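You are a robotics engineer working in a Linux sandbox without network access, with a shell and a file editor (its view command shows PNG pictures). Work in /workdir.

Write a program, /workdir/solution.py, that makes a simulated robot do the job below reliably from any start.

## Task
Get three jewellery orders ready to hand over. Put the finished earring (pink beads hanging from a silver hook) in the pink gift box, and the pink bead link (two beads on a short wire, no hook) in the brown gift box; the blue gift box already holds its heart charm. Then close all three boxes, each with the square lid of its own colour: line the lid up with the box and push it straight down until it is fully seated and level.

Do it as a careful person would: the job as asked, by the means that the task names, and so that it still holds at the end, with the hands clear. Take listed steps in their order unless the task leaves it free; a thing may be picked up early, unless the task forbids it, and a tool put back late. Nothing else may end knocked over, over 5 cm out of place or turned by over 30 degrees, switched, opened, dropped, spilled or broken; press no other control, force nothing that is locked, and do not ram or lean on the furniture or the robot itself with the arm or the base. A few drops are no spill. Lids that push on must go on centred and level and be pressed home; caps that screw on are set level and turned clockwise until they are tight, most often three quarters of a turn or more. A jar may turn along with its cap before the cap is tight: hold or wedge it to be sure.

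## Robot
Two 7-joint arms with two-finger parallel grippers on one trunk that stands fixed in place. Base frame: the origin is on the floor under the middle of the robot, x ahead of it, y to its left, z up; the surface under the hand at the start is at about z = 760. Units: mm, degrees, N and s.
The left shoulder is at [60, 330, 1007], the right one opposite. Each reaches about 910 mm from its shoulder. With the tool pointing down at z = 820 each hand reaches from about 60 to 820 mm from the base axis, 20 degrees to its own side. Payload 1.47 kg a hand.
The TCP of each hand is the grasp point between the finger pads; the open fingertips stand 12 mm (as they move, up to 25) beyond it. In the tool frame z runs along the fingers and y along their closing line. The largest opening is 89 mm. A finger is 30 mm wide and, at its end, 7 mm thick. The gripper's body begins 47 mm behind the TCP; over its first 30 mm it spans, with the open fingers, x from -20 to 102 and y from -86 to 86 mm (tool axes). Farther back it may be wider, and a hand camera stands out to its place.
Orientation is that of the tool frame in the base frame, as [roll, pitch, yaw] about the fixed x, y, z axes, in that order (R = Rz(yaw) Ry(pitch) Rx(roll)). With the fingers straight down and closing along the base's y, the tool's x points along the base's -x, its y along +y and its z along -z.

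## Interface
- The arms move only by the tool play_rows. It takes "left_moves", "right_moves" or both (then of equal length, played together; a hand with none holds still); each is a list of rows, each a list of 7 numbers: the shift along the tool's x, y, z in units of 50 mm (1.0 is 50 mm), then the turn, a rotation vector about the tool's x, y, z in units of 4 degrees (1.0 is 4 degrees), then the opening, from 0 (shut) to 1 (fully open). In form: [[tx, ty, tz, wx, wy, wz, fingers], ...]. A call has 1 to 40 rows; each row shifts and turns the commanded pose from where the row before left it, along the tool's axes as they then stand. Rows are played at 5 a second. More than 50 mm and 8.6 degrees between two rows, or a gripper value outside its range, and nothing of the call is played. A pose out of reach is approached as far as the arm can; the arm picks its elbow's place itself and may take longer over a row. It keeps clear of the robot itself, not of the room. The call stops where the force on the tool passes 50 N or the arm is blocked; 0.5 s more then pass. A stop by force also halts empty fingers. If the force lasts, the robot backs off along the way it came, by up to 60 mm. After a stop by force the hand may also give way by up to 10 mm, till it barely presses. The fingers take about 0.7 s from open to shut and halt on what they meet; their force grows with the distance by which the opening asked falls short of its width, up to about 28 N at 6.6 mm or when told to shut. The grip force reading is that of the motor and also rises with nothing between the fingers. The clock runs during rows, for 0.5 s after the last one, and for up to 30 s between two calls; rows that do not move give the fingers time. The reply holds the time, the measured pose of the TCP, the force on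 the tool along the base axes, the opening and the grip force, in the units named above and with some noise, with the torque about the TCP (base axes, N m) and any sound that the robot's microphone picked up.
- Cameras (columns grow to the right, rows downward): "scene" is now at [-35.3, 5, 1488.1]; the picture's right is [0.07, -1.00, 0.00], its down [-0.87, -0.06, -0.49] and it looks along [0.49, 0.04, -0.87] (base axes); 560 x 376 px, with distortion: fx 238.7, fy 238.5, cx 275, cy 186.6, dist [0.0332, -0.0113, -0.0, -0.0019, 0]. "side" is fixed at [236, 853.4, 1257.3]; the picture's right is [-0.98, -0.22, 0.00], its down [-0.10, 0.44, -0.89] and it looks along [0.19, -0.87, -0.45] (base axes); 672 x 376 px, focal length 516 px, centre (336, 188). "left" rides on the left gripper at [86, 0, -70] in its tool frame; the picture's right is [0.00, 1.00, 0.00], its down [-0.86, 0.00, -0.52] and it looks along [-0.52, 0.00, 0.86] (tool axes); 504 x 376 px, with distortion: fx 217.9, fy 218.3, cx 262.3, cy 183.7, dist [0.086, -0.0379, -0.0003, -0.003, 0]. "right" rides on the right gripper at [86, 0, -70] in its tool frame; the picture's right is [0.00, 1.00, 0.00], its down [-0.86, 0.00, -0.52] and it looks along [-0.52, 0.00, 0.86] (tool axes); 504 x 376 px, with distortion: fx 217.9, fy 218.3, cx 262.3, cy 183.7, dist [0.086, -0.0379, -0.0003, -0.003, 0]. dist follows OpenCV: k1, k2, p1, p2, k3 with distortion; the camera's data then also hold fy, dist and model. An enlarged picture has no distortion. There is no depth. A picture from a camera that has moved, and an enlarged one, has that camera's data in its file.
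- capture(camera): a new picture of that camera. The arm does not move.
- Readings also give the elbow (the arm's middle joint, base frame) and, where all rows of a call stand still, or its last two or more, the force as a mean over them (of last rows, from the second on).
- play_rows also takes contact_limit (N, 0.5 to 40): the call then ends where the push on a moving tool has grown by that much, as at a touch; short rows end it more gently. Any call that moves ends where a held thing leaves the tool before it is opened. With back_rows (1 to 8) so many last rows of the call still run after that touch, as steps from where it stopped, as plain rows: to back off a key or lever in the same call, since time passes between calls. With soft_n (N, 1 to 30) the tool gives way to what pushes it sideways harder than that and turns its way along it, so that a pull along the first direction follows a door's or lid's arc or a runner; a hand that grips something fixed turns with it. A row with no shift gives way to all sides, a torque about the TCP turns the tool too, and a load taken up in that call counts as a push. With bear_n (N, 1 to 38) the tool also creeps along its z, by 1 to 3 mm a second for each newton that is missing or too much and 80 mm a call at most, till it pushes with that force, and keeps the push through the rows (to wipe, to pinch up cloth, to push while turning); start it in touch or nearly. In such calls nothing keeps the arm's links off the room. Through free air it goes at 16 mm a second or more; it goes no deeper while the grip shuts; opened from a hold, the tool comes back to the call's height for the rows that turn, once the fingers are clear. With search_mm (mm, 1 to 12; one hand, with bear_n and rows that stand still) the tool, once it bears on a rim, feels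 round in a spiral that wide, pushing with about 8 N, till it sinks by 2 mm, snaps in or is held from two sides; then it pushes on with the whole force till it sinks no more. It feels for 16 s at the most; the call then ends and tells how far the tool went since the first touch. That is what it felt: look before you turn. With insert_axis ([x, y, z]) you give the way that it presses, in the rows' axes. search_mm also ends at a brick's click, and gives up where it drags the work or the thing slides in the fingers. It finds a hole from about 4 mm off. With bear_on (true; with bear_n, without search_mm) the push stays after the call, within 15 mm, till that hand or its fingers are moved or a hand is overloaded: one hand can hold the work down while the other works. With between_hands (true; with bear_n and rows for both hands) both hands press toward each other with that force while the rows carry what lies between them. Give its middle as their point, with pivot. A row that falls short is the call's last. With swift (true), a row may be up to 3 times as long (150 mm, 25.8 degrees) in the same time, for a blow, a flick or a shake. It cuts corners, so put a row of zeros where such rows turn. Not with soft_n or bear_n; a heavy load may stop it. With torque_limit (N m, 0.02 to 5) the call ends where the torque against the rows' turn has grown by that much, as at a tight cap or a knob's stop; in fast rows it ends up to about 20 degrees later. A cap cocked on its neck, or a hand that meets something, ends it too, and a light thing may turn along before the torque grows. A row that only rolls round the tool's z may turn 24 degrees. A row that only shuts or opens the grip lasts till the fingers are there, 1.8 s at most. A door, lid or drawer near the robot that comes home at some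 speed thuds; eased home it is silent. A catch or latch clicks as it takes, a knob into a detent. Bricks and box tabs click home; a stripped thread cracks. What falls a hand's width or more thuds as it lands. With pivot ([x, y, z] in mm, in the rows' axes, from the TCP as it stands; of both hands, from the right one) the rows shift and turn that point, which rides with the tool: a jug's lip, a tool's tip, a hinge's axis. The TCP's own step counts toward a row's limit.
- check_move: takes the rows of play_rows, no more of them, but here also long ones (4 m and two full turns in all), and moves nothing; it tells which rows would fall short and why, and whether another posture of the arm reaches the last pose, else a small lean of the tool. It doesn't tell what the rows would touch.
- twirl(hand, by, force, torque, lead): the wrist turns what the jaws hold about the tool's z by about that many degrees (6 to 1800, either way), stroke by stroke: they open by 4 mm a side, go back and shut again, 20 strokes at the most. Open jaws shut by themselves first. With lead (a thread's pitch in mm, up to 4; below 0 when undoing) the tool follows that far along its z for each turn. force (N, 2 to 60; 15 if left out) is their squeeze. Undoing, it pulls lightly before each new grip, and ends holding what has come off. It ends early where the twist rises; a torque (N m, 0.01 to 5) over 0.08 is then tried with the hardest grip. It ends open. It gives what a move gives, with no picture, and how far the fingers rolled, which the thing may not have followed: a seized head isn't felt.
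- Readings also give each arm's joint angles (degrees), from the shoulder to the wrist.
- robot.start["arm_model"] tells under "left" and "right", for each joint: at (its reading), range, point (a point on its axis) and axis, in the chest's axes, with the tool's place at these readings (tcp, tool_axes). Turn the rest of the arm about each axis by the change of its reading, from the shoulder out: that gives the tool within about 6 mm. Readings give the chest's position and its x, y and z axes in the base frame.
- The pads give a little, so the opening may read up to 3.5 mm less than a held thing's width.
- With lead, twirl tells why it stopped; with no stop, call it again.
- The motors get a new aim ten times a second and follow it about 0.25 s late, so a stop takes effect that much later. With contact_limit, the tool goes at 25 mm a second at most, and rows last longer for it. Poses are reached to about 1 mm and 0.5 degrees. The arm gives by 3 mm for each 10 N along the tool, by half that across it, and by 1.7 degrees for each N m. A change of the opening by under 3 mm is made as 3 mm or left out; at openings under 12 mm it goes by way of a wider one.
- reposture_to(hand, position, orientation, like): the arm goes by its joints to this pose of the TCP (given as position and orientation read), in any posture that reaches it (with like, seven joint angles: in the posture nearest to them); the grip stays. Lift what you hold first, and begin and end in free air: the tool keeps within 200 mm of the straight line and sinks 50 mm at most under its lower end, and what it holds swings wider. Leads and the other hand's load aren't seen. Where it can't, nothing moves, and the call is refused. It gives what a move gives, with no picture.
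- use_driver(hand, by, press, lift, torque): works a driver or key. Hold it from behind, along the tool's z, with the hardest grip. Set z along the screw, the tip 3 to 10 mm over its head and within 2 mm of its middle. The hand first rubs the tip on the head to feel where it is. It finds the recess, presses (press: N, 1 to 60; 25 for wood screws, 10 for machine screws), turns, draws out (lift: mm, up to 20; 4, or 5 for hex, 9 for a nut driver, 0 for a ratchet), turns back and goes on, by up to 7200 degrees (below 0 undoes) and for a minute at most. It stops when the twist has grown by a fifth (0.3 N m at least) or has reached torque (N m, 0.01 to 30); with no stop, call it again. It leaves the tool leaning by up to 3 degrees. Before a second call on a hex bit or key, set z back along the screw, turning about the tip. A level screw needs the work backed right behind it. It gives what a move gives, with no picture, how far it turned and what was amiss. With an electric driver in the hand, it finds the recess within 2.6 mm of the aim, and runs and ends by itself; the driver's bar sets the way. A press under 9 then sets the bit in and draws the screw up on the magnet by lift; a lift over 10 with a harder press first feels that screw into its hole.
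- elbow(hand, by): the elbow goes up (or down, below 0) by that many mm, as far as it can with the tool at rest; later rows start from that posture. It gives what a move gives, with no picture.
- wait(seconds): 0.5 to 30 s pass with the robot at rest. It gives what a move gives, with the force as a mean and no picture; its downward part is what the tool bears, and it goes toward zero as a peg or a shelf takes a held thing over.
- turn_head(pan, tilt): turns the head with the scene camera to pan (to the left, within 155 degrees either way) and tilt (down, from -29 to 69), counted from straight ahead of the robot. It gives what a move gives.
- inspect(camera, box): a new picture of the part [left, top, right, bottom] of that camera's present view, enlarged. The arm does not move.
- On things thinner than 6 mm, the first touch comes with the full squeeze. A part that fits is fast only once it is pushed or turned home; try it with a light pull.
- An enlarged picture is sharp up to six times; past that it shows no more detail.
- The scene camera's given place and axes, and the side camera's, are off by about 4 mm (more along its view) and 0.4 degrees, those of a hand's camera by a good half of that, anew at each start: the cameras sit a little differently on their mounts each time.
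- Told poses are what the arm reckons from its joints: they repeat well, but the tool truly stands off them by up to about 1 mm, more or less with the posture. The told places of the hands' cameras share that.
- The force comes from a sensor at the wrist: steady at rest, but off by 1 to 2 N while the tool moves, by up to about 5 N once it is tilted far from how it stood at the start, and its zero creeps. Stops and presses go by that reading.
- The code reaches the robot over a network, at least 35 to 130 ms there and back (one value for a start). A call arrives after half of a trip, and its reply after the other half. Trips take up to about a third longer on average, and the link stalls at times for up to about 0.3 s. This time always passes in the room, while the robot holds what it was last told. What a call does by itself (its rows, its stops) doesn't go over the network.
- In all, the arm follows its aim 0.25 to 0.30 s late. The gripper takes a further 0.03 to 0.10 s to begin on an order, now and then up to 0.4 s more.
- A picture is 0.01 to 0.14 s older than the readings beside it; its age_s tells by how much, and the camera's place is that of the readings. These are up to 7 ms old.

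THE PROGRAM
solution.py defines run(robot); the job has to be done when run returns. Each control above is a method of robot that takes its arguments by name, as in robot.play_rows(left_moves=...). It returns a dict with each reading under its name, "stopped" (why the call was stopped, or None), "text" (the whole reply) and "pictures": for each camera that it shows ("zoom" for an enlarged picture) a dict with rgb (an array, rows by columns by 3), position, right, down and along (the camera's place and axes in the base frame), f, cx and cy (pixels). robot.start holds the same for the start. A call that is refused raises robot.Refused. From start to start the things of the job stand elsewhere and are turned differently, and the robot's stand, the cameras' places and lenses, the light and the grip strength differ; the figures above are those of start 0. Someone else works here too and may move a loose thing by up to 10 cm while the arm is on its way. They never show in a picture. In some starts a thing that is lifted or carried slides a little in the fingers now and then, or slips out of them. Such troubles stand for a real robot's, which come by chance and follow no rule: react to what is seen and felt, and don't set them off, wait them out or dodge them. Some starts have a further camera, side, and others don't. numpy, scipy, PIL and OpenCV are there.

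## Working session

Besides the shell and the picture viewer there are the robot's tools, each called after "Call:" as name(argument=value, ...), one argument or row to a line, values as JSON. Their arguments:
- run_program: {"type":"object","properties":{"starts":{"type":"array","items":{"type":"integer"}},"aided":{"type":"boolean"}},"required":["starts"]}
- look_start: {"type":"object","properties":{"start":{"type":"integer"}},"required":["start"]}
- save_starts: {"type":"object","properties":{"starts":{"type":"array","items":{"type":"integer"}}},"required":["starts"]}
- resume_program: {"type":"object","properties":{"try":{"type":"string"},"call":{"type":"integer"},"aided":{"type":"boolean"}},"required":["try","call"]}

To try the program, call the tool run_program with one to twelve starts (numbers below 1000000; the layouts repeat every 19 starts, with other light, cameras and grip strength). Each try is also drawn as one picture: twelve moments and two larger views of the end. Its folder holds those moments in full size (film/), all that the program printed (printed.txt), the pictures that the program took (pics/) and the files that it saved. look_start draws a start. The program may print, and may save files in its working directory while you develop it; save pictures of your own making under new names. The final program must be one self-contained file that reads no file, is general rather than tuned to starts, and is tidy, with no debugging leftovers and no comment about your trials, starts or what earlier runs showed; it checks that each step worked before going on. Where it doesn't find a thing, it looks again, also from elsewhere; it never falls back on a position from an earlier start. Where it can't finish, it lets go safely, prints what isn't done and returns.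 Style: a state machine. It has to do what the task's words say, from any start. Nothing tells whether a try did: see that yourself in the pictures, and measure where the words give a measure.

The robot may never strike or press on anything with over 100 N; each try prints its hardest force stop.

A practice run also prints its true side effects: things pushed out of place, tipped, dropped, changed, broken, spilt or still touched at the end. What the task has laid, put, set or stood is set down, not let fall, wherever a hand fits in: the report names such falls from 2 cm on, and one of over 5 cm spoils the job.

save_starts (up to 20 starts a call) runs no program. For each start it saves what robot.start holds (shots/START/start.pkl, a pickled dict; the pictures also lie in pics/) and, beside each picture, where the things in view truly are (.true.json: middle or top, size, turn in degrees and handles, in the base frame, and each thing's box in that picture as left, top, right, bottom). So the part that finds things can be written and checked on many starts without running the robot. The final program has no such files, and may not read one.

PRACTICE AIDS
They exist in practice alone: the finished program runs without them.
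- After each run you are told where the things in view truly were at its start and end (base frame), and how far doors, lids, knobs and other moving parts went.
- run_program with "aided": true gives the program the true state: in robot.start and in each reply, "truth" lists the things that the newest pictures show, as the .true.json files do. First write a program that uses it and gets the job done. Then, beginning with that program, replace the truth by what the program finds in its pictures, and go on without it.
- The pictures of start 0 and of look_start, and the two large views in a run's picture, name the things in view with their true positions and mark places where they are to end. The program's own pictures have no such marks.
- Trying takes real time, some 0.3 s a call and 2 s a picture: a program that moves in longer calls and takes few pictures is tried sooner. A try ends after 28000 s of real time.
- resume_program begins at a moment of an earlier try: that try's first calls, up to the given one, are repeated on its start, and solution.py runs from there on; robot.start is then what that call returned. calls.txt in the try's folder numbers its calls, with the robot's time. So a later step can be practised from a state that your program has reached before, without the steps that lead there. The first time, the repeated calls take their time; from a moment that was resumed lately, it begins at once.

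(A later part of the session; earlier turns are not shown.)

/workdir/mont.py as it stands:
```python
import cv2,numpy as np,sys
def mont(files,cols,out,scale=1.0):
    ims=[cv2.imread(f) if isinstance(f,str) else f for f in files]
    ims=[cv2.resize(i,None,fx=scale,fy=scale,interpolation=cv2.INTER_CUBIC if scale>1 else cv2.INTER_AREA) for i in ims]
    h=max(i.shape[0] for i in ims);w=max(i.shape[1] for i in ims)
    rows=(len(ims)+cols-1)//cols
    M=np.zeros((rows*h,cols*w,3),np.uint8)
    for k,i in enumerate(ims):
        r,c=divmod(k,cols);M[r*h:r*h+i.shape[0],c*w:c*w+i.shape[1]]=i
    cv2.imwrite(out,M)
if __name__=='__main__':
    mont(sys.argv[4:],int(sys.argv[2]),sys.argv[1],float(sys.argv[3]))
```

View /workdir/view/a.png

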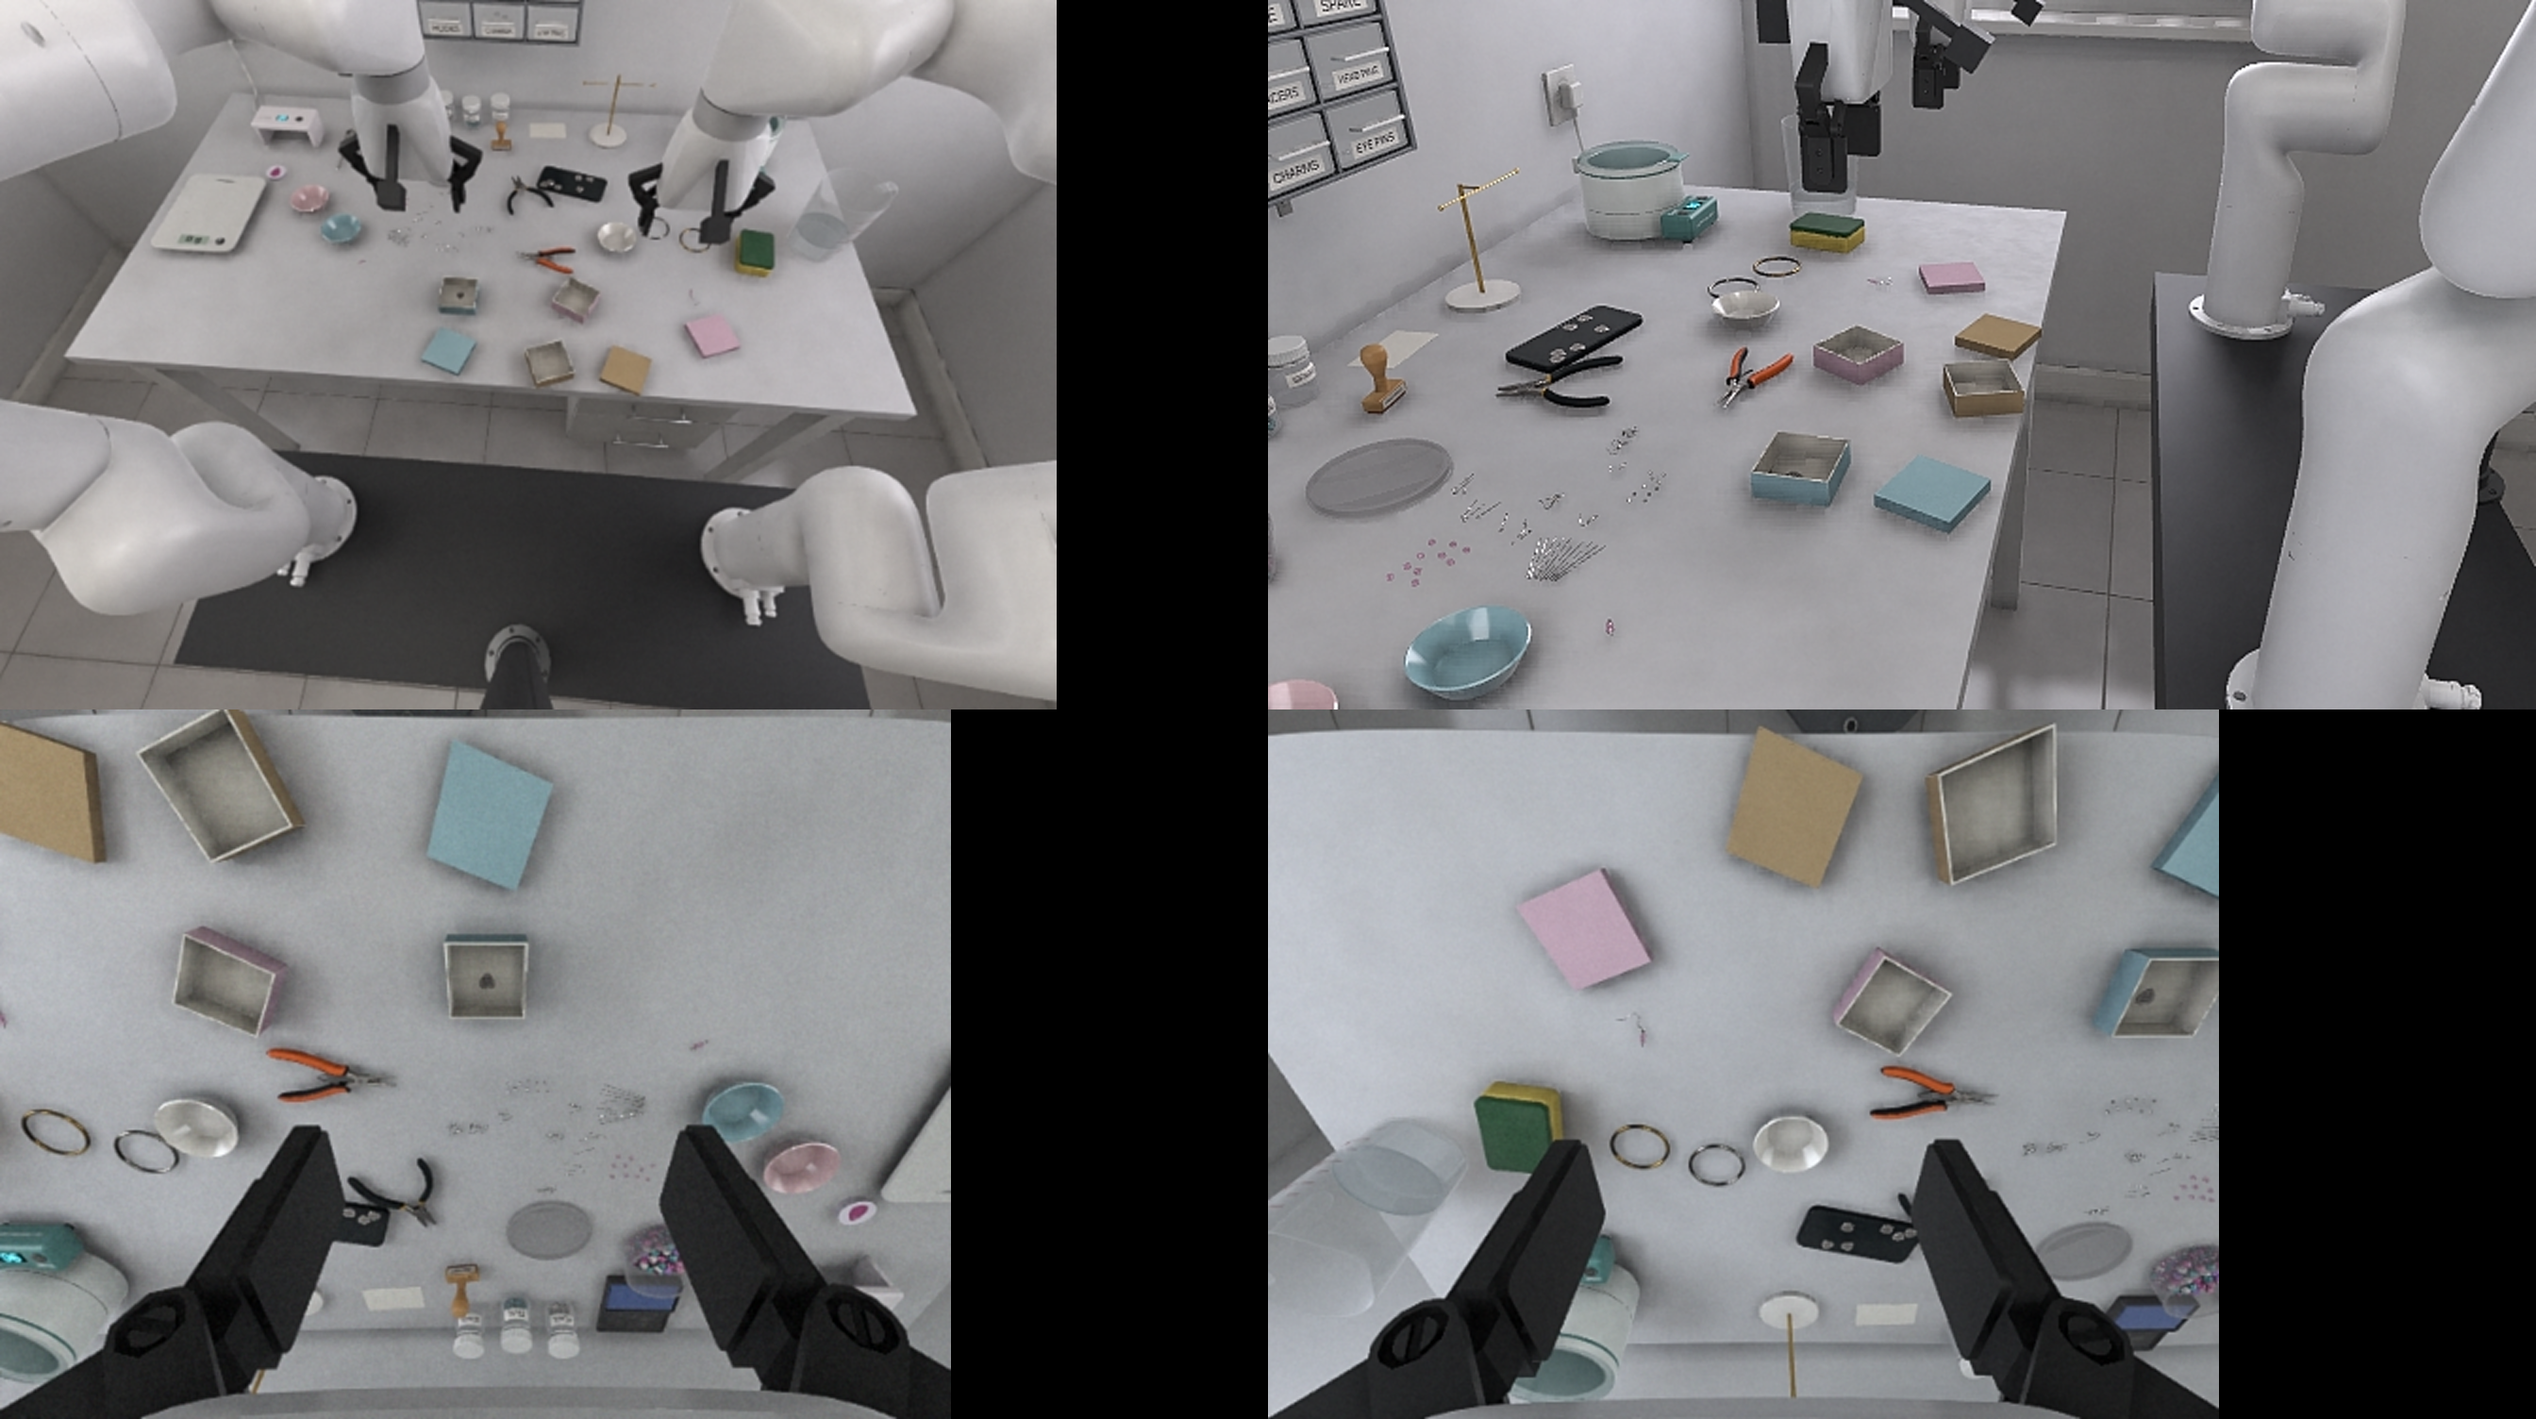

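View /workdir/view/b.png

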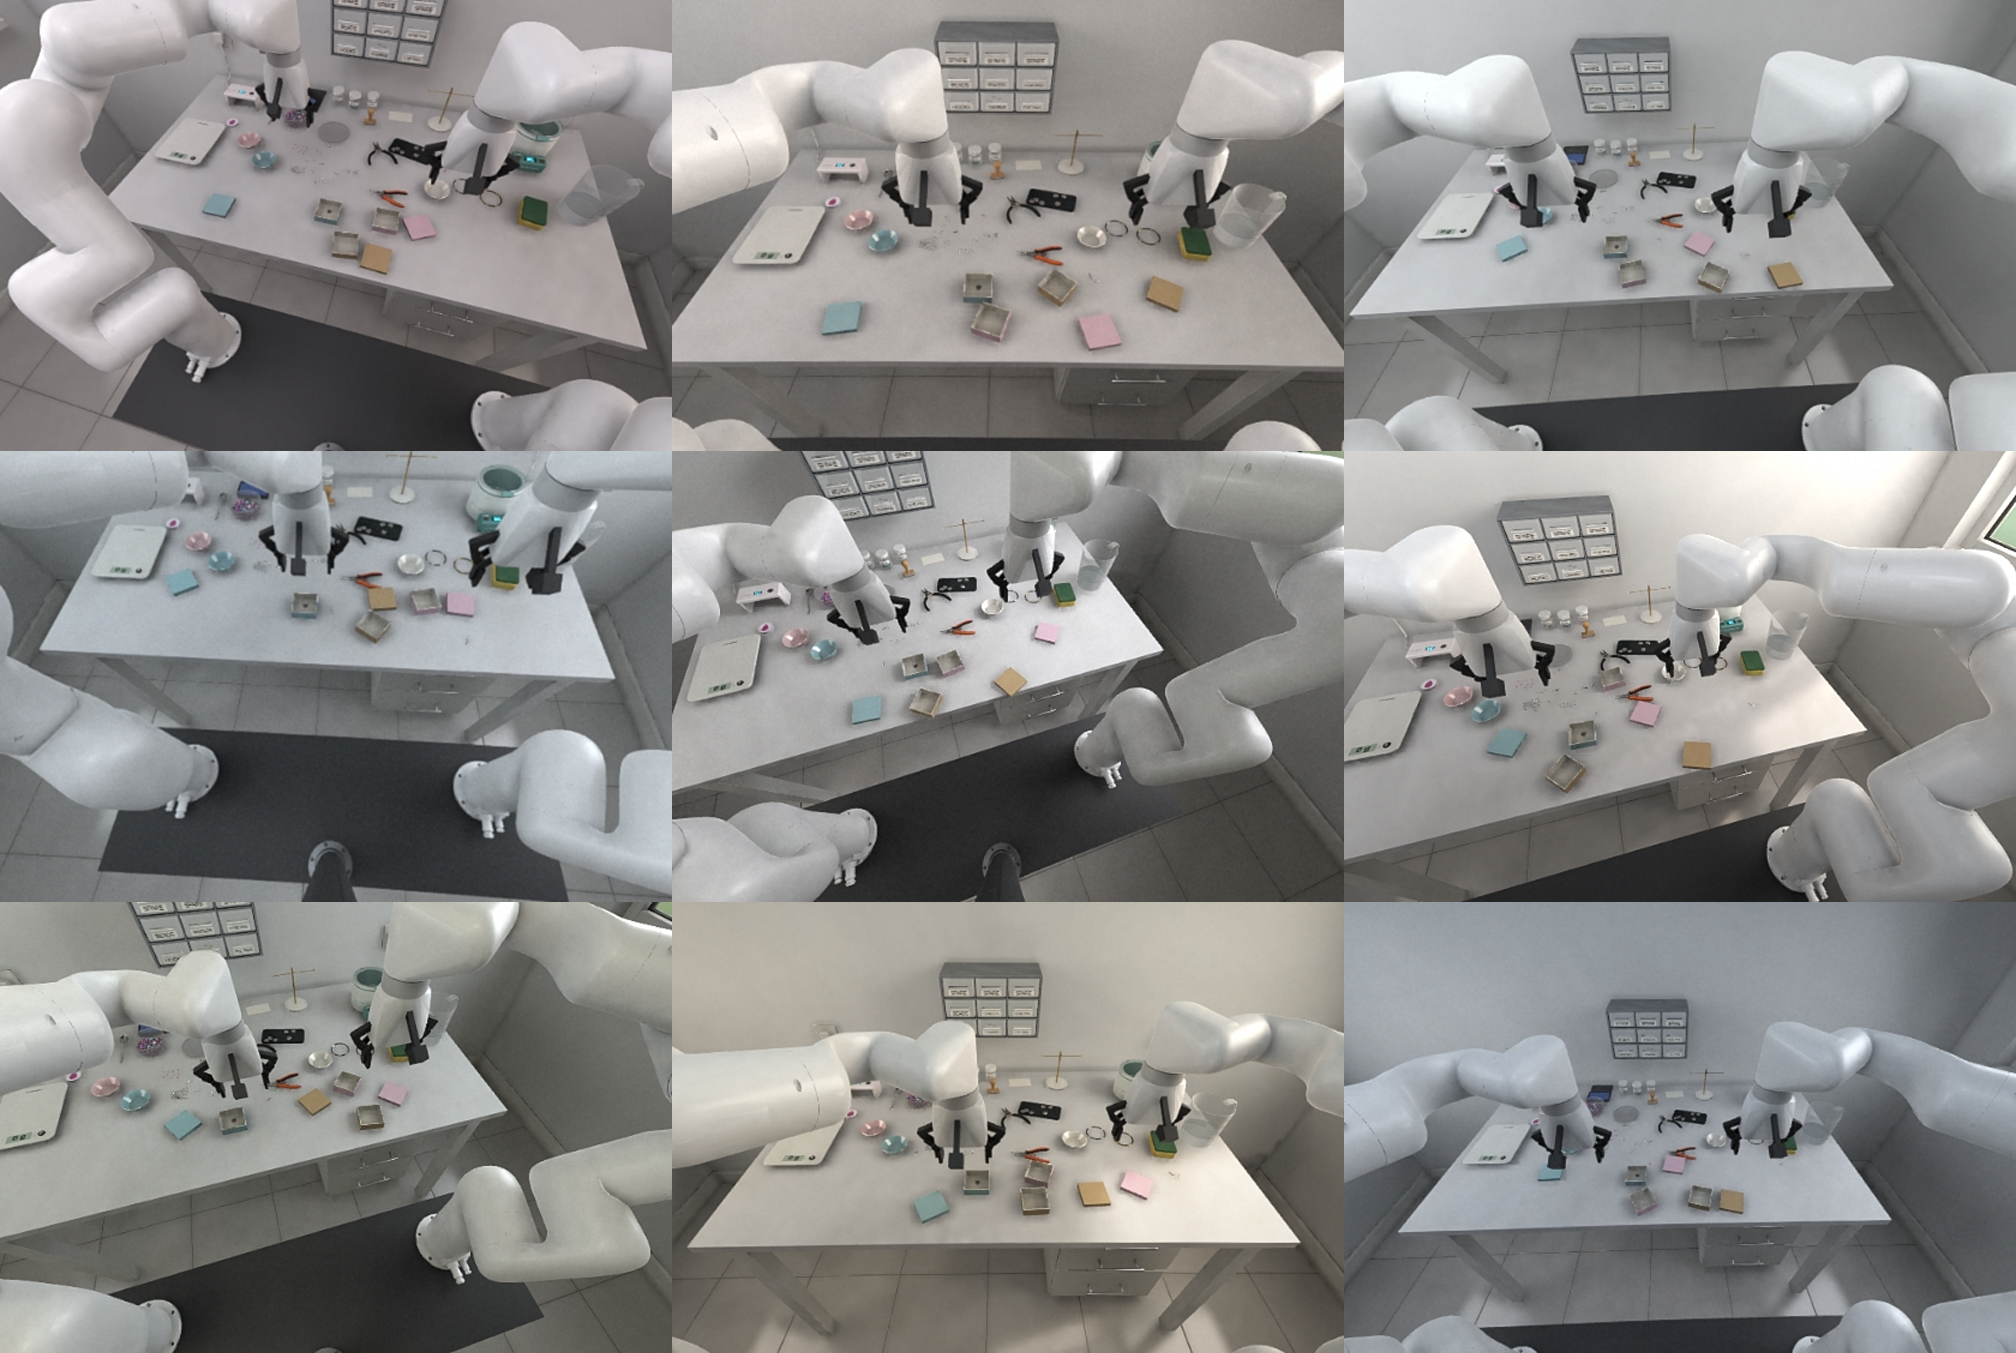

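```bash
cd /workdir; cat > base.py <<'E'
import numpy as np, cv2, time
from scipy.spatial.transform import Rotation as Rot
def down(yaw):
    return Rot.from_euler('xyz',[180,0,180+yaw],degrees=True)
class H:
    def __init__(s,robot):
        s.r=robot; s.last=robot.start; s.op={'left':1.,'right':1.}
    def pose(s,h):
        return np.array(s.last[h+'_position']),Rot.from_euler('xyz',s.last[h+'_orientation'],degrees=True)
    def rows(s,h,p,R,op,step=40,turn=8):
        p0,R0=s.pose(h); p=np.array(p,float)
        rv=(R0.inv()*R).as_rotvec(degrees=True)
        n=int(max(1,np.ceil(np.linalg.norm(p-p0)/step),np.ceil(np.linalg.norm(rv)/turn)))
        out=[]
        for i in range(n):
            Ri=R0*Rot.from_rotvec(rv*i/n,degrees=True)
            out.append(list(Ri.inv().apply((p-p0)/n)/50)+list(rv/n/4)+[op])
        return out
    def go(s,h,p,R,op=None,step=40,hold=0,**kw):
        if op is not None: s.op[h]=op
        rows=s.rows(h,p,R,s.op[h],step)+[[0]*6+[s.op[h]]]*hold
        t=time.time()
        s.last=s.r.play_rows(**{h+'_moves':rows},**kw)
        p1,R1=s.pose(h)
        print('go',h,np.round(p,1),'->',p1,'rot err',np.round((R1*R.inv()).as_rotvec(degrees=True),2),'F',s.last[h+'_force'],'op',s.last[h+'_opening'],s.last[h+'_grasp_force'],'stop',s.last['stopped'],'clk',s.last['clock'],list(s.last.get('pictures',{})),'%.1fs'%(time.time()-t))
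        return s.last
E
cat base.py > solution.py; cat >> solution.py <<'E'
def run(robot):
    a=H(robot)
    print([ (t['name'],t['centre']) for t in robot.start['truth']])
    r=a.go('right',[525,-296,860],down(0))
    print(r['text']); print(r.keys())
    a.go('right',[525,-296,860],down(0))
    t=time.time(); r=robot.capture(camera='right'); print(time.time()-t, r['text'],r.keys())
    t=time.time(); r=robot.inspect(camera='right',box=[200,100,326,194]); print(time.time()-t,r['text'])
    print({k:(v.shape if k=='rgb' else v) for k,v in r['pictures']['zoom'].items()})
    print(r.get('truth'))
    r=robot.inspect(camera='right',box=[0,0,504,376])
    print({k:(v.shape if k=='rgb' else v) for k,v in r['pictures']['zoom'].items()})
    r=robot.inspect(camera='right',box=[0,0,200,200])
    print({k:(v.shape if k=='rgb' else v) for k,v in r['pictures']['zoom'].items()})
    r=robot.inspect(camera='scene',box=[250,100,450,200])
    print({k:(v.shape if k=='rgb' else v) for k,v in r['pictures']['zoom'].items()})
    a.go('left',[560,380,860],down(0))
    r=robot.inspect(camera='left',box=[136,60,388,248])
    print(r.get('truth'))
    # fingertip length
    for op in (1.0,0.5,0.25,0.0):
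        a.go('left',[440,380,795],down(0),op=op,hold=4)
        a.go('left',[440,380,765],down(0),step=2,contact_limit=3)
        print(a.last['text'])
        robot.capture(camera='left')
        a.go('left',[440,380,795],down(0))
    r=robot.check_move(left_moves=a.rows('left',[433,-281,800],down(0),1,step=1000))
    print(r)
    r=robot.check_move(left_moves=a.rows('left',[733,-381,800],down(0),1,step=1000))
    print(r['text'])
E
```

```text
(no output)
```

Call:
run_program(
  starts=[0],
  aided=true,
)

```text
start 0: the program ran to its end; ended at 26 s after 27 calls; force stops 0; side effects: none; picture: runs/002_start0/film.png
truly, at the start (base frame, mm): gift box middle [344.0, -22.0, 773.0], turned -69.0 degrees; gift box middle [488.0, -68.0, 773.0], turned 152.0 degrees; gift box lid middle [429.0, -323.0, 766.0], turned 111.0 degrees; gift box lid middle [345.0, -160.0, 766.0], turned 160.0 degrees; gift box lid middle [360.0, 162.0, 766.0], turned 70.0 degrees; gift box middle [480.0, 160.0, 773.0], turned -90.0 degrees; heart charm middle [489.0, 160.0, 762.0], turned -90.0 degrees; bead drop middle [529.0, -296.0, 763.0], turned to -60.6 degrees (shut -125.0, open 125.0); sorting dish middle [650.0, -150.0, 772.0], turned -90.0 degrees; round-nose pliers handle middle [582.0, -5.0, 766.0], turned to -0.0 degrees (shut 0.0, open 15.0); round-nose pliers middle [607.0, -2.0, 766.0], turned -90.0 degrees; steel bangle middle [700.0, -235.0, 762.0], turned -90.0 degrees; brass bangle middle [670.0, -320.0, 762.0], turned -90.0 degrees; sponge middle [630.0, -430.0, 776.0]; sorting dish middle [630.0, 430.0, 772.0], turned -90.0 degrees
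truly, at the end (base frame, mm): bead link middle [557.0, 374.0, 763.0], turned -149.0 degrees; gift box middle [344.0, -22.0, 773.0], turned -69.0 degrees; bead earring middle [515.0, -305.0, 761.0], turned 114.0 degrees; gift box middle [488.0, -68.0, 773.0], turned 152.0 degrees; gift box lid middle [429.0, -323.0, 766.0], turned 111.0 degrees; gift box lid middle [345.0, -160.0, 766.0], turned 160.0 degrees; gift box lid middle [360.0, 162.0, 766.0], turned 70.0 degrees; gift box middle [480.0, 160.0, 773.0], turned -90.0 degrees; bead drop middle [529.0, -296.0, 763.0], turned to -60.6 degrees (shut -125.0, open 125.0); brass bangle middle [670.0, -320.0, 762.0], turned -90.0 degrees; sponge middle [630.0, -430.0, 776.0]; head pin middle [618.0, 314.0, 761.0], turned 160.0 degrees; head pin middle [622.0, 314.0, 761.0], turned 164.0 degrees; sorting dish middle [630.0, 430.0, 772.0], turned -90.0 degrees; head pin middle [626.0, 313.0, 761.0], turned 169.0 degrees; head pin middle [631.0, 313.0, 761.0], turned 174.0 degrees
truly, parts that move: bead drop turns from -125 (shut) to 125 (open) degrees: -60.6 at the start, -60.6 to -60.6 on the way, -60.6 at the end; round-nose pliers handle turns from 0 (shut) to 15 (open) degrees: -0 at the start, -0 to -0 on the way, -0 at the end; cleaner time key slides from 0 (shut) to 2 (open) mm: -0 at the start, -0 to -0 on the way, -0 at the end; kitchen scale tare button slides from 0 (shut) to 2 (open) mm: -0 at the start, -0 to -0 on the way, -0 at the end
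: [{'name': 'bead link', 'centre': [557.0, 374.0, 763.0], 'size': [6.0, 19.0, 6.0], 'yaw': -149.0, 'tilt': 26, 'foot_top_z': [759.0, 767.0]}, {'name': 'gift box', 'centre': [344.0, -22.0, 773.0], 'size': [70.0, 70.0, 26.0], 'yaw': -69.0, 'tilt': 0, 'foot_top_z': [760.0, 786.0]}, {'name': 'bead earring', 'centre': [515.0, -305.0, 761.0], 'size': [23.0, 22.0, 4.0], 'yaw': 114.0, 'tilt': 5, 'foot_top_z': [758.0, 764.0]}, {'name': 'gift box', 'centre': [488.0, -68.0, 773.0], 'size': [70.0, 70.0, 26.0], 'yaw': 152.0, 'tilt': 0, 'foot_top_z': [760.0, 786.0]}, {'name': 'gift box lid', 'centre': [429.0, -323.0, 766.0], 'size': [74.0, 74.0, 12.0], 'yaw': 111.0, 'tilt': 0, 'foot_top_z': [760.0, 772.0]}, {'name': 'gift box lid', 'centre': [345.0, -160.0, 766.0], 'size': [74.0, 74.0, 12.0], 'yaw': 160.0, 'tilt': 0, 'foot_top_z': [760.0, 772.0]}, {'name': 'gift box lid', 'centre': [360.0, 162.0, 766.0], 'size': [74.0, 74.0, 12.0], 'yaw': 70.0, 'tilt': 0, 'foot_top_z': [760.0, 772.0]}, {'name': 'gift box', 'centre': [480.0, 160.0, 773.0], 'size': [70.0, 70.0, 26.0], 'yaw': -90.0, 'tilt': 0, 'foot_top_z': [760.0, 786.0]}, {'name': 'bead drop', 'centre': [529.0, -296.0, 763.0], 'moves': 'turns', 'axis': [-0.08, -0.03, 1.0], 'pivot': [521.0, -295.0, 762.0], 'now': -60.6, 'shut_open': [-125.0, 125.0]}, {'name': 'brass bangle', 'centre': [670.0, -320.0, 762.0], 'size': [68.0, 68.0, 6.0], 'yaw': -90.0, 'tilt': 0, 'foot_top_z': [759.0, 765.0]}, {'name': 'sponge', 'centre': [630.0, -430.0, 776.0], 'corners': [[679.0, -408.0, 763.0], [591.0, -393.0, 763.0], [581.0, -452.0, 777.0], [669.0, -467.0, 789.0]], 'top_z': 792.0}, {'name': 'head pin', 'centre': [618.0, 314.0, 761.0], 'size': [2.0, 41.0, 2.0], 'yaw': 160.0, 'tilt': 1, 'foot_top_z': [760.0, 762.0]}, {'name': 'head pin', 'centre': [622.0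, 314.0, 761.0], 'size': [2.0, 41.0, 2.0], 'yaw': 164.0, 'tilt': 1, 'foot_top_z': [760.0, 762.0]}, {'name': 'sorting dish', 'centre': [630.0, 430.0, 772.0], 'size': [80.0, 78.0, 23.0], 'yaw': -90.0, 'tilt': 0, 'foot_top_z': [760.0, 783.0]}, {'name': 'head pin', 'centre': [626.0, 313.0, 761.0], 'size': [2.0, 41.0, 2.0], 'yaw': 169.0, 'tilt': 1, 'foot_top_z': [760.0, 762.0]}, {'name': 'head pin', 'centre': [631.0, 313.0, 761.0], 'size': [2.0, 41.0, 2.0], 'yaw': 174.0, 'tilt': 1, 'foot_top_z': [760.0, 762.0]}], 'pictures': {}}
left hand would fall short: row 1 (row 1: joint 1 at its end (1 is at the shoulder); short by 363.0 mm and 0.0 degrees; no clear posture reaches the last pose from here)
```

```bash
cd /workdir; ls runs/002_start0 runs/002_start0/pics; grep -v "^\[{\|^{'" runs/002_start0/printed.txt | cut -c1-330 | grep -v "^right_\|^chest\|^head\|elbow\|joint ang"; grep "^{'pos" runs/002_start0/printed.txt | cut -c1-400; cat runs/002_start0/calls.txt | cut -c1-150 | head -8
```

```text
runs/002_start0:
calls.txt
film
film.png
pics
printed.txt
solution.py

runs/002_start0/pics:
000_left.json
000_left.png
000_right.json
000_right.png
000_scene.json
000_scene.png
000_side.json
000_side.png
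003_right.json
003_right.png
004_zoom.json
004_zoom.png
005_zoom.json
005_zoom.png
006_zoom.json
006_zoom.png
007_zoom.json
007_zoom.png
010_zoom.json
010_zoom.png
014_left.json
014_left.png
018_left.json
018_left.png
023_left.json
023_left.png
028_left.json
028_left.png
[('gift box', [344.0, -22.0, 773.0]), ('gift box', [488.0, -68.0, 773.0]), ('gift box lid', [429.0, -323.0, 766.0]), ('gift box lid', [345.0, -160.0, 766.0]), ('gift box lid', [360.0, 162.0, 766.0]), ('gift box', [480.0, 160.0, 773.0]), ('heart charm', [489.0, 160.0, 762.0]), ('bead drop', [529.0, -296.0, 763.0]), ('sorting dish
go right [ 525 -296  860] -> [ 524.7 -295.7  860. ] rot err [ 0.1  0.1 -0.1] F [0.0, -0.4, 0.1] op 88.7 0.0 stop None clk 1.9 [] 3.2s
clock: 1.9
left_position: [430.3, 169.4, 1061.7]
left_orientation: [180.0, 0.0, -180.0]
left_force: [0.2, 0.0, 0.0]
left_torque: [0.01, 0.04, -0.01]
left_opening: 88.7
left_grasp_force: 0.1
right joints allow a turn about the tool's z of: [350.0, -40.0]
go right [ 525 -296  860] -> [ 524.8 -296.2  859.9] rot err [-0.  -0.1 -0.1] F [0.0, 0.0, 0.1] op 88.7 0.1 stop None clk 2.7 [] 1.2s
1.1138975620269775 taken dict_keys(['stopped', 'text', 'taken', 'truth', 'pictures'])
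1.0099217891693115 4.03 times; it has an f, cx and cy of its own
go left [560 380 860] -> [559.7 379.6 860. ] rot err [-0.1  0.2 -0.1] F [-0.1, -0.2, -0.1] op 88.7 0.0 stop None clk 6.4 [] 5.2s
go left [440 380 795] -> [440.2 380.  794.8] rot err [-0.  -0.1 -0. ] F [0.1, -0.1, -0.2] op 88.7 0.1 stop None clk 8.6 [] 2.8s
go left [440 380 765] -> [440.7 380.4 772.3] rot err [-0.  -0.1 -0. ] F [0.2, 0.0, 0.3] op 88.7 0.0 stop stopped in row 13 (left hand): the force on the tool changed by as much as was asked; the commanded pose now lies on the row's line, as far along as the tool got clk 11.8 [] 4.1s
clock: 11.8
left_position: [440.7, 380.4, 772.3]
left_orientation: [-180.0, 0.1, 180.0]
left_force: [0.2, 0.0, 0.3]
left_torque: [-0.03, 0.02, -0.01]
left_opening: 88.7
left_grasp_force: 0.0
left joints allow a turn about the tool's z of: [40.0, -350.0]
stopped in row 13 (left hand): the force on the tool changed by as much as was asked; the commanded pose now lies on the row's line, as far along as the tool got
go left [440 380 795] -> [439.4 380.1 794.4] rot err [-0.  -0.2 -0. ] F [0.2, 0.2, -0.1] op 88.7 0.0 stop None clk 12.6 [] 1.2s
go left [440 380 795] -> [440.8 380.1 795.7] rot err [-0.   0.4  0. ] F [-0.1, 0.0, -0.3] op 44.4 0.0 stop None clk 14.2 [] 1.9s
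go left [440 380 765] -> [440.5 380.3 783.7] rot err [-0.  0. -0.] F [0.1, -0.1, 0.0] op 44.4 0.0 stop stopped in row 8 (left hand): the force on the tool changed by as much as was asked; the commanded pose now lies on the row's line, as far along as the tool got clk 16.3 [] 2.3s
clock: 16.3
left_position: [440.5, 380.3, 783.7]
left_orientation: [-180.0, 0.0, 180.0]
left_force: [0.1, -0.1, 0.0]
left_torque: [0.03, 0.0, 0.0]
left_opening: 44.4
left_grasp_force: 0.0
left joints allow a turn about the tool's z of: [40.0, -350.0]
stopped in row 8 (left hand): the force on the tool changed by as much as was asked; the commanded pose now lies on the row's line, as far along as the tool got
go left [440 380 795] -> [439.6 379.3 794.7] rot err [-0.  -0.1 -0. ] F [-0.1, -0.2, 0.1] op 44.4 0.1 stop None clk 17.3 [] 1.2s
go left [440 380 795] -> [440.7 380.6 794.5] rot err [-0.  -0.1 -0. ] F [0.2, -0.1, -0.3] op 22.3 0.1 stop None clk 18.9 [] 2.5s
go left [440 380 765] -> [440.1 380.4 785.3] rot err [-0.  -0.1 -0. ] F [0.0, -0.1, 0.6] op 22.3 0.1 stop stopped in row 7 (left hand): the force on the tool changed by as much as was asked; the commanded pose now lies on the row's line, as far along as the tool got clk 20.8 [] 2.5s
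clock: 20.8
left_position: [440.1, 380.4, 785.3]
left_orientation: [-180.0, 0.1, 180.0]
left_force: [0.0, -0.1, 0.6]
left_torque: [0.03, 0.01, -0.01]
left_opening: 22.3
left_grasp_force: 0.1
left joints allow a turn about the tool's z of: [40.0, -350.0]
stopped in row 7 (left hand): the force on the tool changed by as much as was asked; the commanded pose now lies on the row's line, as far along as the tool got
go left [440 380 795] -> [439.8 380.  794.7] rot err [ 0.   0.4 -0. ] F [0.2, -0.3, -0.5] op 22.3 0.1 stop None clk 21.6 [] 1.1s
go left [440 380 795] -> [440.  379.6 795.1] rot err [-0.  -0.1 -0. ] F [0.5, -0.2, -0.2] op 0.0 23.1 stop None clk 23.2 [] 2.1s
go left [440 380 765] -> [440.  380.3 784.3] rot err [-0.  0. -0.] F [0.3, -0.2, 0.1] op 0.0 22.5 stop stopped in row 8 (left hand): the force on the tool changed by as much as was asked; the commanded pose now lies on the row's line, as far along as the tool got clk 25.2 [] 4.2s
clock: 25.2
left_position: [440.0, 380.3, 784.3]
left_orientation: [-180.0, 0.0, 180.0]
left_force: [0.3, -0.2, 0.1]
left_torque: [0.04, 0.05, -0.01]
left_opening: 0.0
left_grasp_force: 22.5
left joints allow a turn about the tool's z of: [40.0, -350.0]
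stopped in row 8 (left hand): the force on the tool changed by as much as was asked; the commanded pose now lies on the row's line, as far along as the tool got
go left [440 380 795] -> [440.1 379.6 795.3] rot err [-0.  -0.1 -0.1] F [0.1, -0.2, -0.3] op 0.0 22.8 stop None clk 26.1 [] 1.2s
left hand would fall short: row 1 (row 1: joint 1 at its end (1 is at the shoulder); short by 363.0 mm and 0.0 degrees; no clear posture reaches the last pose from here)
{'position': array([ 438.8, -295.2,  929.5]), 'right': array([6.e-04, 1.e+00, 1.e-04]), 'down': array([ 8.553e-01, -6.000e-04,  5.182e-01]), 'along': array([ 5.182e-01, -3.000e-04, -8.553e-01]), 'f': 877.9, 'cx': 248.5, 'cy': 333.7, 'age_s': 0.044, 'rgb': (376, 504, 3)}
{'position': array([ 438.8, -295.2,  929.5]), 'right': array([6.e-04, 1.e+00, 1.e-04]), 'down': array([ 8.553e-01, -6.000e-04,  5.181e-01]), 'along': array([ 5.181e-01, -3.000e-04, -8.553e-01]), 'f': 221.5, 'cx': 260.7, 'cy': 183.1, 'age_s': 0.028, 'rgb': (376, 504, 3)}
{'position': array([ 438.8, -295.2,  929.5]), 'right': array([6.e-04, 1.e+00, 1.e-04]), 'down': array([ 8.553e-01, -6.000e-04,  5.181e-01]), 'along': array([ 5.181e-01, -3.000e-04, -8.553e-01]), 'f': 420.9, 'cx': 497.4, 'cy': 345.1, 'age_s': 0.054, 'rgb': (376, 504, 3)}
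{'position': array([ -35.3,    5. , 1488.1]), 'right': array([ 0.0747, -0.9972,  0.    ]), 'down': array([-0.8668, -0.065 , -0.4944]), 'along': array([ 0.493 ,  0.037 , -0.8692]), 'f': 674.8, 'cx': 70.4, 'cy': 290.6, 'age_s': 0.023, 'rgb': (375, 560, 3)}
1 1.9 s play_rows
2 2.7 s play_rows
3 2.7 s capture
4 2.8 s inspect
5 2.8 s inspect
6 2.9 s inspect
7 2.9 s inspect
8 6.4 s play_rows
```

```bash
cd /workdir; P=runs/002_start0/pics; python3 mont.py view/a.png 3 1 $P/003_right.png $P/004_zoom.png $P/010_zoom.png $P/014_left.png $P/023_left.png $P/028_left.png; grep "joint" runs/002_start0/printed.txt | cut -c1-150| head -8
```

```text
left_joint angles: [39.5, -15.1, -14.0, 116.6, -3.7, 78.2, -153.3]
right_joint angles: [116.1, -22.4, -108.7, 125.4, -27.7, 50.6, -155.5]
right joints allow a turn about the tool's z of: [350.0, -40.0]
dict_keys(['stopped', 'text', 'clock', 'left_position', 'left_orientation', 'left_force', 'left_torque', 'left_opening', 'left_grasp_force', 'left_joi
left_joint angles: [86.7, -61.4, -95.1, 140.4, -74.4, 65.2, -137.6]
right_joint angles: [116.2, -22.5, -108.8, 125.3, -28.0, 50.5, -155.4]
left joints allow a turn about the tool's z of: [40.0, -350.0]
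left_joint angles: [85.8, -60.6, -93.0, 140.4, -72.3, 65.9, -138.3]
```

View /workdir/view/a.png

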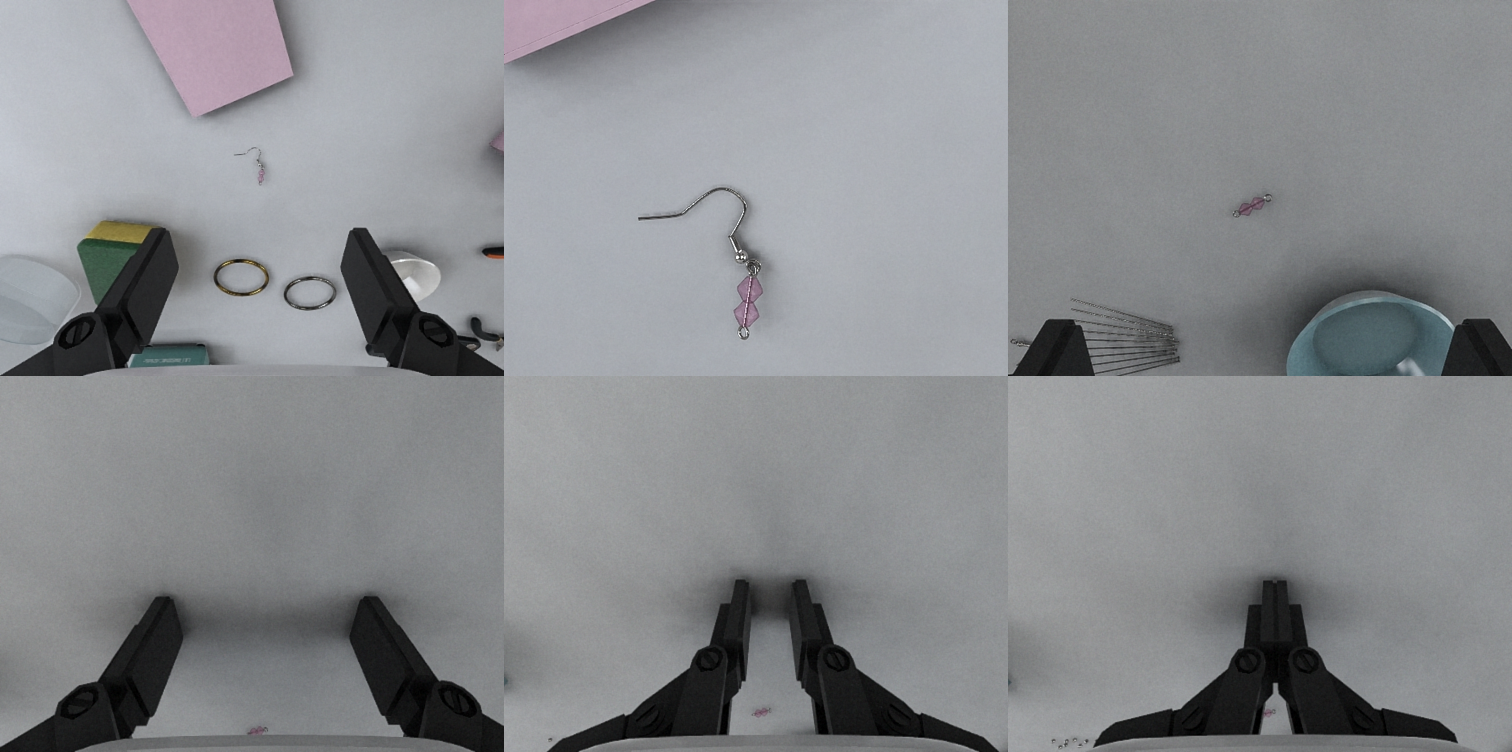

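```bash
cd /workdir; cat >> base.py <<'E'
def tip(w):
    return -29.7+np.sqrt(55**2-(w/2-9)**2)
def show(r,names=('gift','bead')):
    print('   truth',[(t['name'],t['centre'],t.get('yaw'),t.get('tilt'),t.get('now')) for t in r.get('truth',[]) if t['name'].startswith(names)])
E
cat base.py > solution.py; cat >> solution.py <<'E'
def run(robot):
    a=H(robot)
    a.go('right',[300,-480,1050],down(-45))
    a.go('left',[300,480,1050],down(45))
    print(a.last['text'])
    r=robot.turn_head(pan=0,tilt=55)
    robot.capture(camera='scene')
    for b in ([90,100,290,234],[270,100,470,234]):
        robot.inspect(camera='scene',box=b)
    # earring
    y=-7; c=np.array([529,-296.])+7*np.array([np.cos(np.radians(y)),np.sin(np.radians(y))])
    a.go('right',[*c,830],down(y),op=18/88.7)
    a.go('right',[*c,792],down(y))
    robot.inspect(camera='right',box=[178,140,346,265])
    a.go('right',[*c,780],down(y),step=1.5,contact_limit=2)
    z=a.pose('right')[0][2]
    a.go('right',[*c,z+0.4],down(y))
    a.go('right',[*c,z+0.4],down(y),op=0,hold=3)
    robot.inspect(camera='right',box=[178,140,346,265])
    a.go('right',[*c,z+45],down(y),step=15)
    show(robot.inspect(camera='right',box=[178,140,346,265]))
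    y=152-180
    c=np.array([488,-68.])+9*np.array([np.cos(np.radians(y)),np.sin(np.radians(y))])
    a.go('right',[*c,z+45],down(y),step=30)
    show(robot.inspect(camera='right',box=[136,90,388,278]))
    a.go('right',[*c,z+6],down(y),step=15)
    a.go('right',[*c,z-2],down(y),step=1.5,contact_limit=2)
    p=a.pose('right')[0]
    a.go('right',p+[0,0,1],down(y),op=16/88.7,hold=3)
    a.go('right',[*c,z+60],down(y),step=15)
    show(robot.inspect(camera='right',box=[136,60,388,248]))
    # pink lid
    y=111-180; c=np.array([429,-323.])
    a.go('right',[*c,830],down(y),op=1)
    show(robot.inspect(camera='right',box=[116,60,408,278]))
    z=760+tip(74)+2.5
    a.go('right',[*c,z],down(y),step=15)
    a.go('right',[*c,z],down(y))
    a.go('right',[*c,z],down(y),op=70/88.7,hold=4)
    a.go('right',[*c,z+45],down(y),step=15)
    robot.capture(camera='right')
    y=152-180;c=np.array([488,-68.])
    u=np.array([np.cos(np.radians(y)),np.sin(np.radians(y))])
    a.go('right',[*(c+40*u),z+45],down(y),step=30)
    robot.capture(camera='right')
    a.go('right',[*c,z+32],down(y),step=30)
    a.go('right',[*c,z+32],down(y),step=30)
    show(robot.inspect(camera='right',box=[116,60,408,278]))
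    a.go('right',[*c,z+10],down(y),step=1.5,contact_limit=3)
    print(a.last['text'])
    p=a.pose('right')[0]
    a.go('right',[*c,z+5],down(y),step=1,contact_limit=15)
    print(a.last['text'])
    show(robot.inspect(camera='right',box=[116,60,408,278]))
E
```

```text
(no output)
```

Call:
run_program(
  starts=[0],
  aided=true,
)

```text
start 0: the program ran to its end; ended at 42 s after 37 calls; force stops 0; side effects: gift lid is still touched; picture: runs/003_start0/film.png
truly, at the start (base frame, mm): gift box middle [344.0, -22.0, 773.0], turned -69.0 degrees; gift box middle [488.0, -68.0, 773.0], turned 152.0 degrees; gift box lid middle [429.0, -323.0, 766.0], turned 111.0 degrees; gift box lid middle [345.0, -160.0, 766.0], turned 160.0 degrees; gift box lid middle [360.0, 162.0, 766.0], turned 70.0 degrees; gift box middle [480.0, 160.0, 773.0], turned -90.0 degrees; heart charm middle [489.0, 160.0, 762.0], turned -90.0 degrees; bead drop middle [529.0, -296.0, 763.0], turned to -60.6 degrees (shut -125.0, open 125.0); sorting dish middle [650.0, -150.0, 772.0], turned -90.0 degrees; round-nose pliers handle middle [582.0, -5.0, 766.0], turned to -0.0 degrees (shut 0.0, open 15.0); round-nose pliers middle [607.0, -2.0, 766.0], turned -90.0 degrees; steel bangle middle [700.0, -235.0, 762.0], turned -90.0 degrees; brass bangle middle [670.0, -320.0, 762.0], turned -90.0 degrees; sponge middle [630.0, -430.0, 776.0]; sorting dish middle [630.0, 430.0, 772.0], turned -90.0 degrees
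truly, at the end (base frame, mm): gift box middle [344.0, -22.0, 773.0], turned -69.0 degrees; gift box middle [489.0, -67.0, 773.0], turned 152.0 degrees; gift box lid middle [489.0, -67.0, 781.0], turned 152.0 degrees; gift box lid middle [345.0, -160.0, 766.0], turned 160.0 degrees; gift box lid middle [360.0, 162.0, 766.0], turned 70.0 degrees; gift box middle [480.0, 160.0, 773.0], turned -90.0 degrees; bead drop middle [491.0, -68.0, 765.0], turned to -40.2 degrees (shut -125.0, open 125.0); round-nose pliers handle middle [582.0, -5.0, 766.0], turned to -0.0 degrees (shut 0.0, open 15.0); round-nose pliers middle [607.0, -2.0, 766.0], turned -90.0 degrees; sorting dish middle [650.0, -150.0, 772.0], turned -90.0 degrees; heart charm middle [489.0, 160.0, 762.0], turned -90.0 degrees; steel bangle middle [700.0, -235.0, 762.0], turned -90.0 degrees; brass bangle middle [670.0, -320.0, 762.0], turned -90.0 degrees; heart charm middle [803.0, -22.0, 770.0], turned 25.0 degrees; flat-nose pliers middle [789.0, 36.0, 765.0], turned -90.0 degrees; flat-nose pliers handle middle [784.0, 75.0, 764.0], turned to -0.0 degrees (shut 0.0, open 24.0)
truly, parts that move: bead drop turns from -125 (shut) to 125 (open) degrees: -60.6 at the start, -60.6 to -13.7 on the way, -40.2 at the end; round-nose pliers handle turns from 0 (shut) to 15 (open) degrees: -0 at the start, -0 to -0 on the way, -0 at the end; kitchen scale tare button slides from 0 (shut) to 2 (open) mm: -0 at the start, -0 to -0 on the way, -0 at the end; cleaner time key slides from 0 (shut) to 2 (open) mm: -0 at the start, -0 to -0 on the way, -0 at the end; flat-nose pliers handle turns from 0 (shut) to 24 (open) degrees: -0 at the start, -0 to -0 on the way, -0 at the end
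 7 (right hand): the force on the tool changed by as much as was asked; the commanded pose now lies on the row's line, as far along as the tool got clk 37.2 [] 5.3s
clock: 37.2
left_position: [300.3, 479.4, 1050.3]
left_orientation: [-180.0, 0.2, -135.2]
left_force: [-0.1, -0.2, -0.2]
left_torque: [0.04, 0.0, -0.01]
left_opening: 88.7
left_grasp_force: 0.1
left_joint angles: [12.3, -47.1, -29.5, 135.9, -21.2, 87.3, -142.9]
left_elbow: [-114.0, 394.1, 1240.0]
right_position: [487.9, -67.4, 805.5]
right_orientation: [-179.9, 0.0, 152.0]
right_force: [-0.2, -0.1, 0.1]
right_torque: [0.01, -0.02, 0.01]
right_opening: 73.1
right_grasp_force: 10.6
right_joint angles: [150.8, -43.8, -112.5, 117.0, -50.6, 55.9, -86.5]
right_elbow: [272.9, -394.0, 1205.0]
right joints allow a turn about the tool's z of: [280.0, -100.0]
chest position: [-0.0, -0.1, 1007.0]
chest axes: [[1.0, 0.0, 0.0], [0.0, 1.0, 0.0], [0.0, 0.0, 1.0]]
head pan, tilt: [0.0, 55.0]
stopped in row 7 (right hand): the force on the tool changed by as much as was asked; the commanded pose now lies on the row's line, as far along as the tool got
go right [488.  -68.  785.1] -> [489.1 -67.2 791.6] rot err [-0.09 -0.18 -0.  ] F [-2.2, -2.1, 13.1] op 74.5 15.2 stop None clk 42.0 [] 13.5s
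clock: 42.0
left_position: [300.1, 479.4, 1050.3]
left_orientation: [-180.0, 0.2, -135.2]
left_force: [0.0, 0.0, -0.1]
left_torque: [0.0, 0.0, -0.02]
left_opening: 88.7
left_grasp_force: 0.0
left_joint angles: [12.3, -47.1, -29.5, 135.9, -21.2, 87.3, -142.9]
left_elbow: [-114.0, 394.1, 1240.0]
right_position: [489.1, -67.2, 791.6]
right_orientation: [-180.0, 0.2, 152.0]
right_force: [-2.2, -2.1, 13.1]
right_torque: [-0.04, 0.03, -0.01]
right_opening: 74.5
right_grasp_force: 15.2
right_joint angles: [151.9, -45.1, -114.3, 117.0, -52.7, 54.5, -85.5]
right_elbow: [279.0, -393.1, 1199.0]
right joints allow a turn about the tool's z of: [270.0, -100.0]
chest position: [-0.2, -0.1, 1007.0]
chest axes: [[1.0, 0.0, 0.0003], [0.0, 1.0, 0.0], [-0.0003, 0.0, 1.0]]
head pan, tilt: [0.0, 55.0]
   truth [('gift box', [344.0, -22.0, 773.0], -69.0, 0, None), ('bead earring', [474.0, -68.0, 762.0], 74.0, 4, None), ('gift box', [489.0, -67.0, 773.0], 152.0, 0, None), ('gift box lid', [489.0, -67.0, 781.0], 152.0, 0, None), ('gift box lid', [345.0, -160.0, 766.0], 160.0, 0, None), ('gift box lid', [360.0, 162.0, 766.0], 70.0, 0, None), ('gift box', [480.0, 160.0, 773.0], -90.0, 0, None), ('bead drop', [491.0, -68.0, 765.0], None, None, -40.2)]
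```

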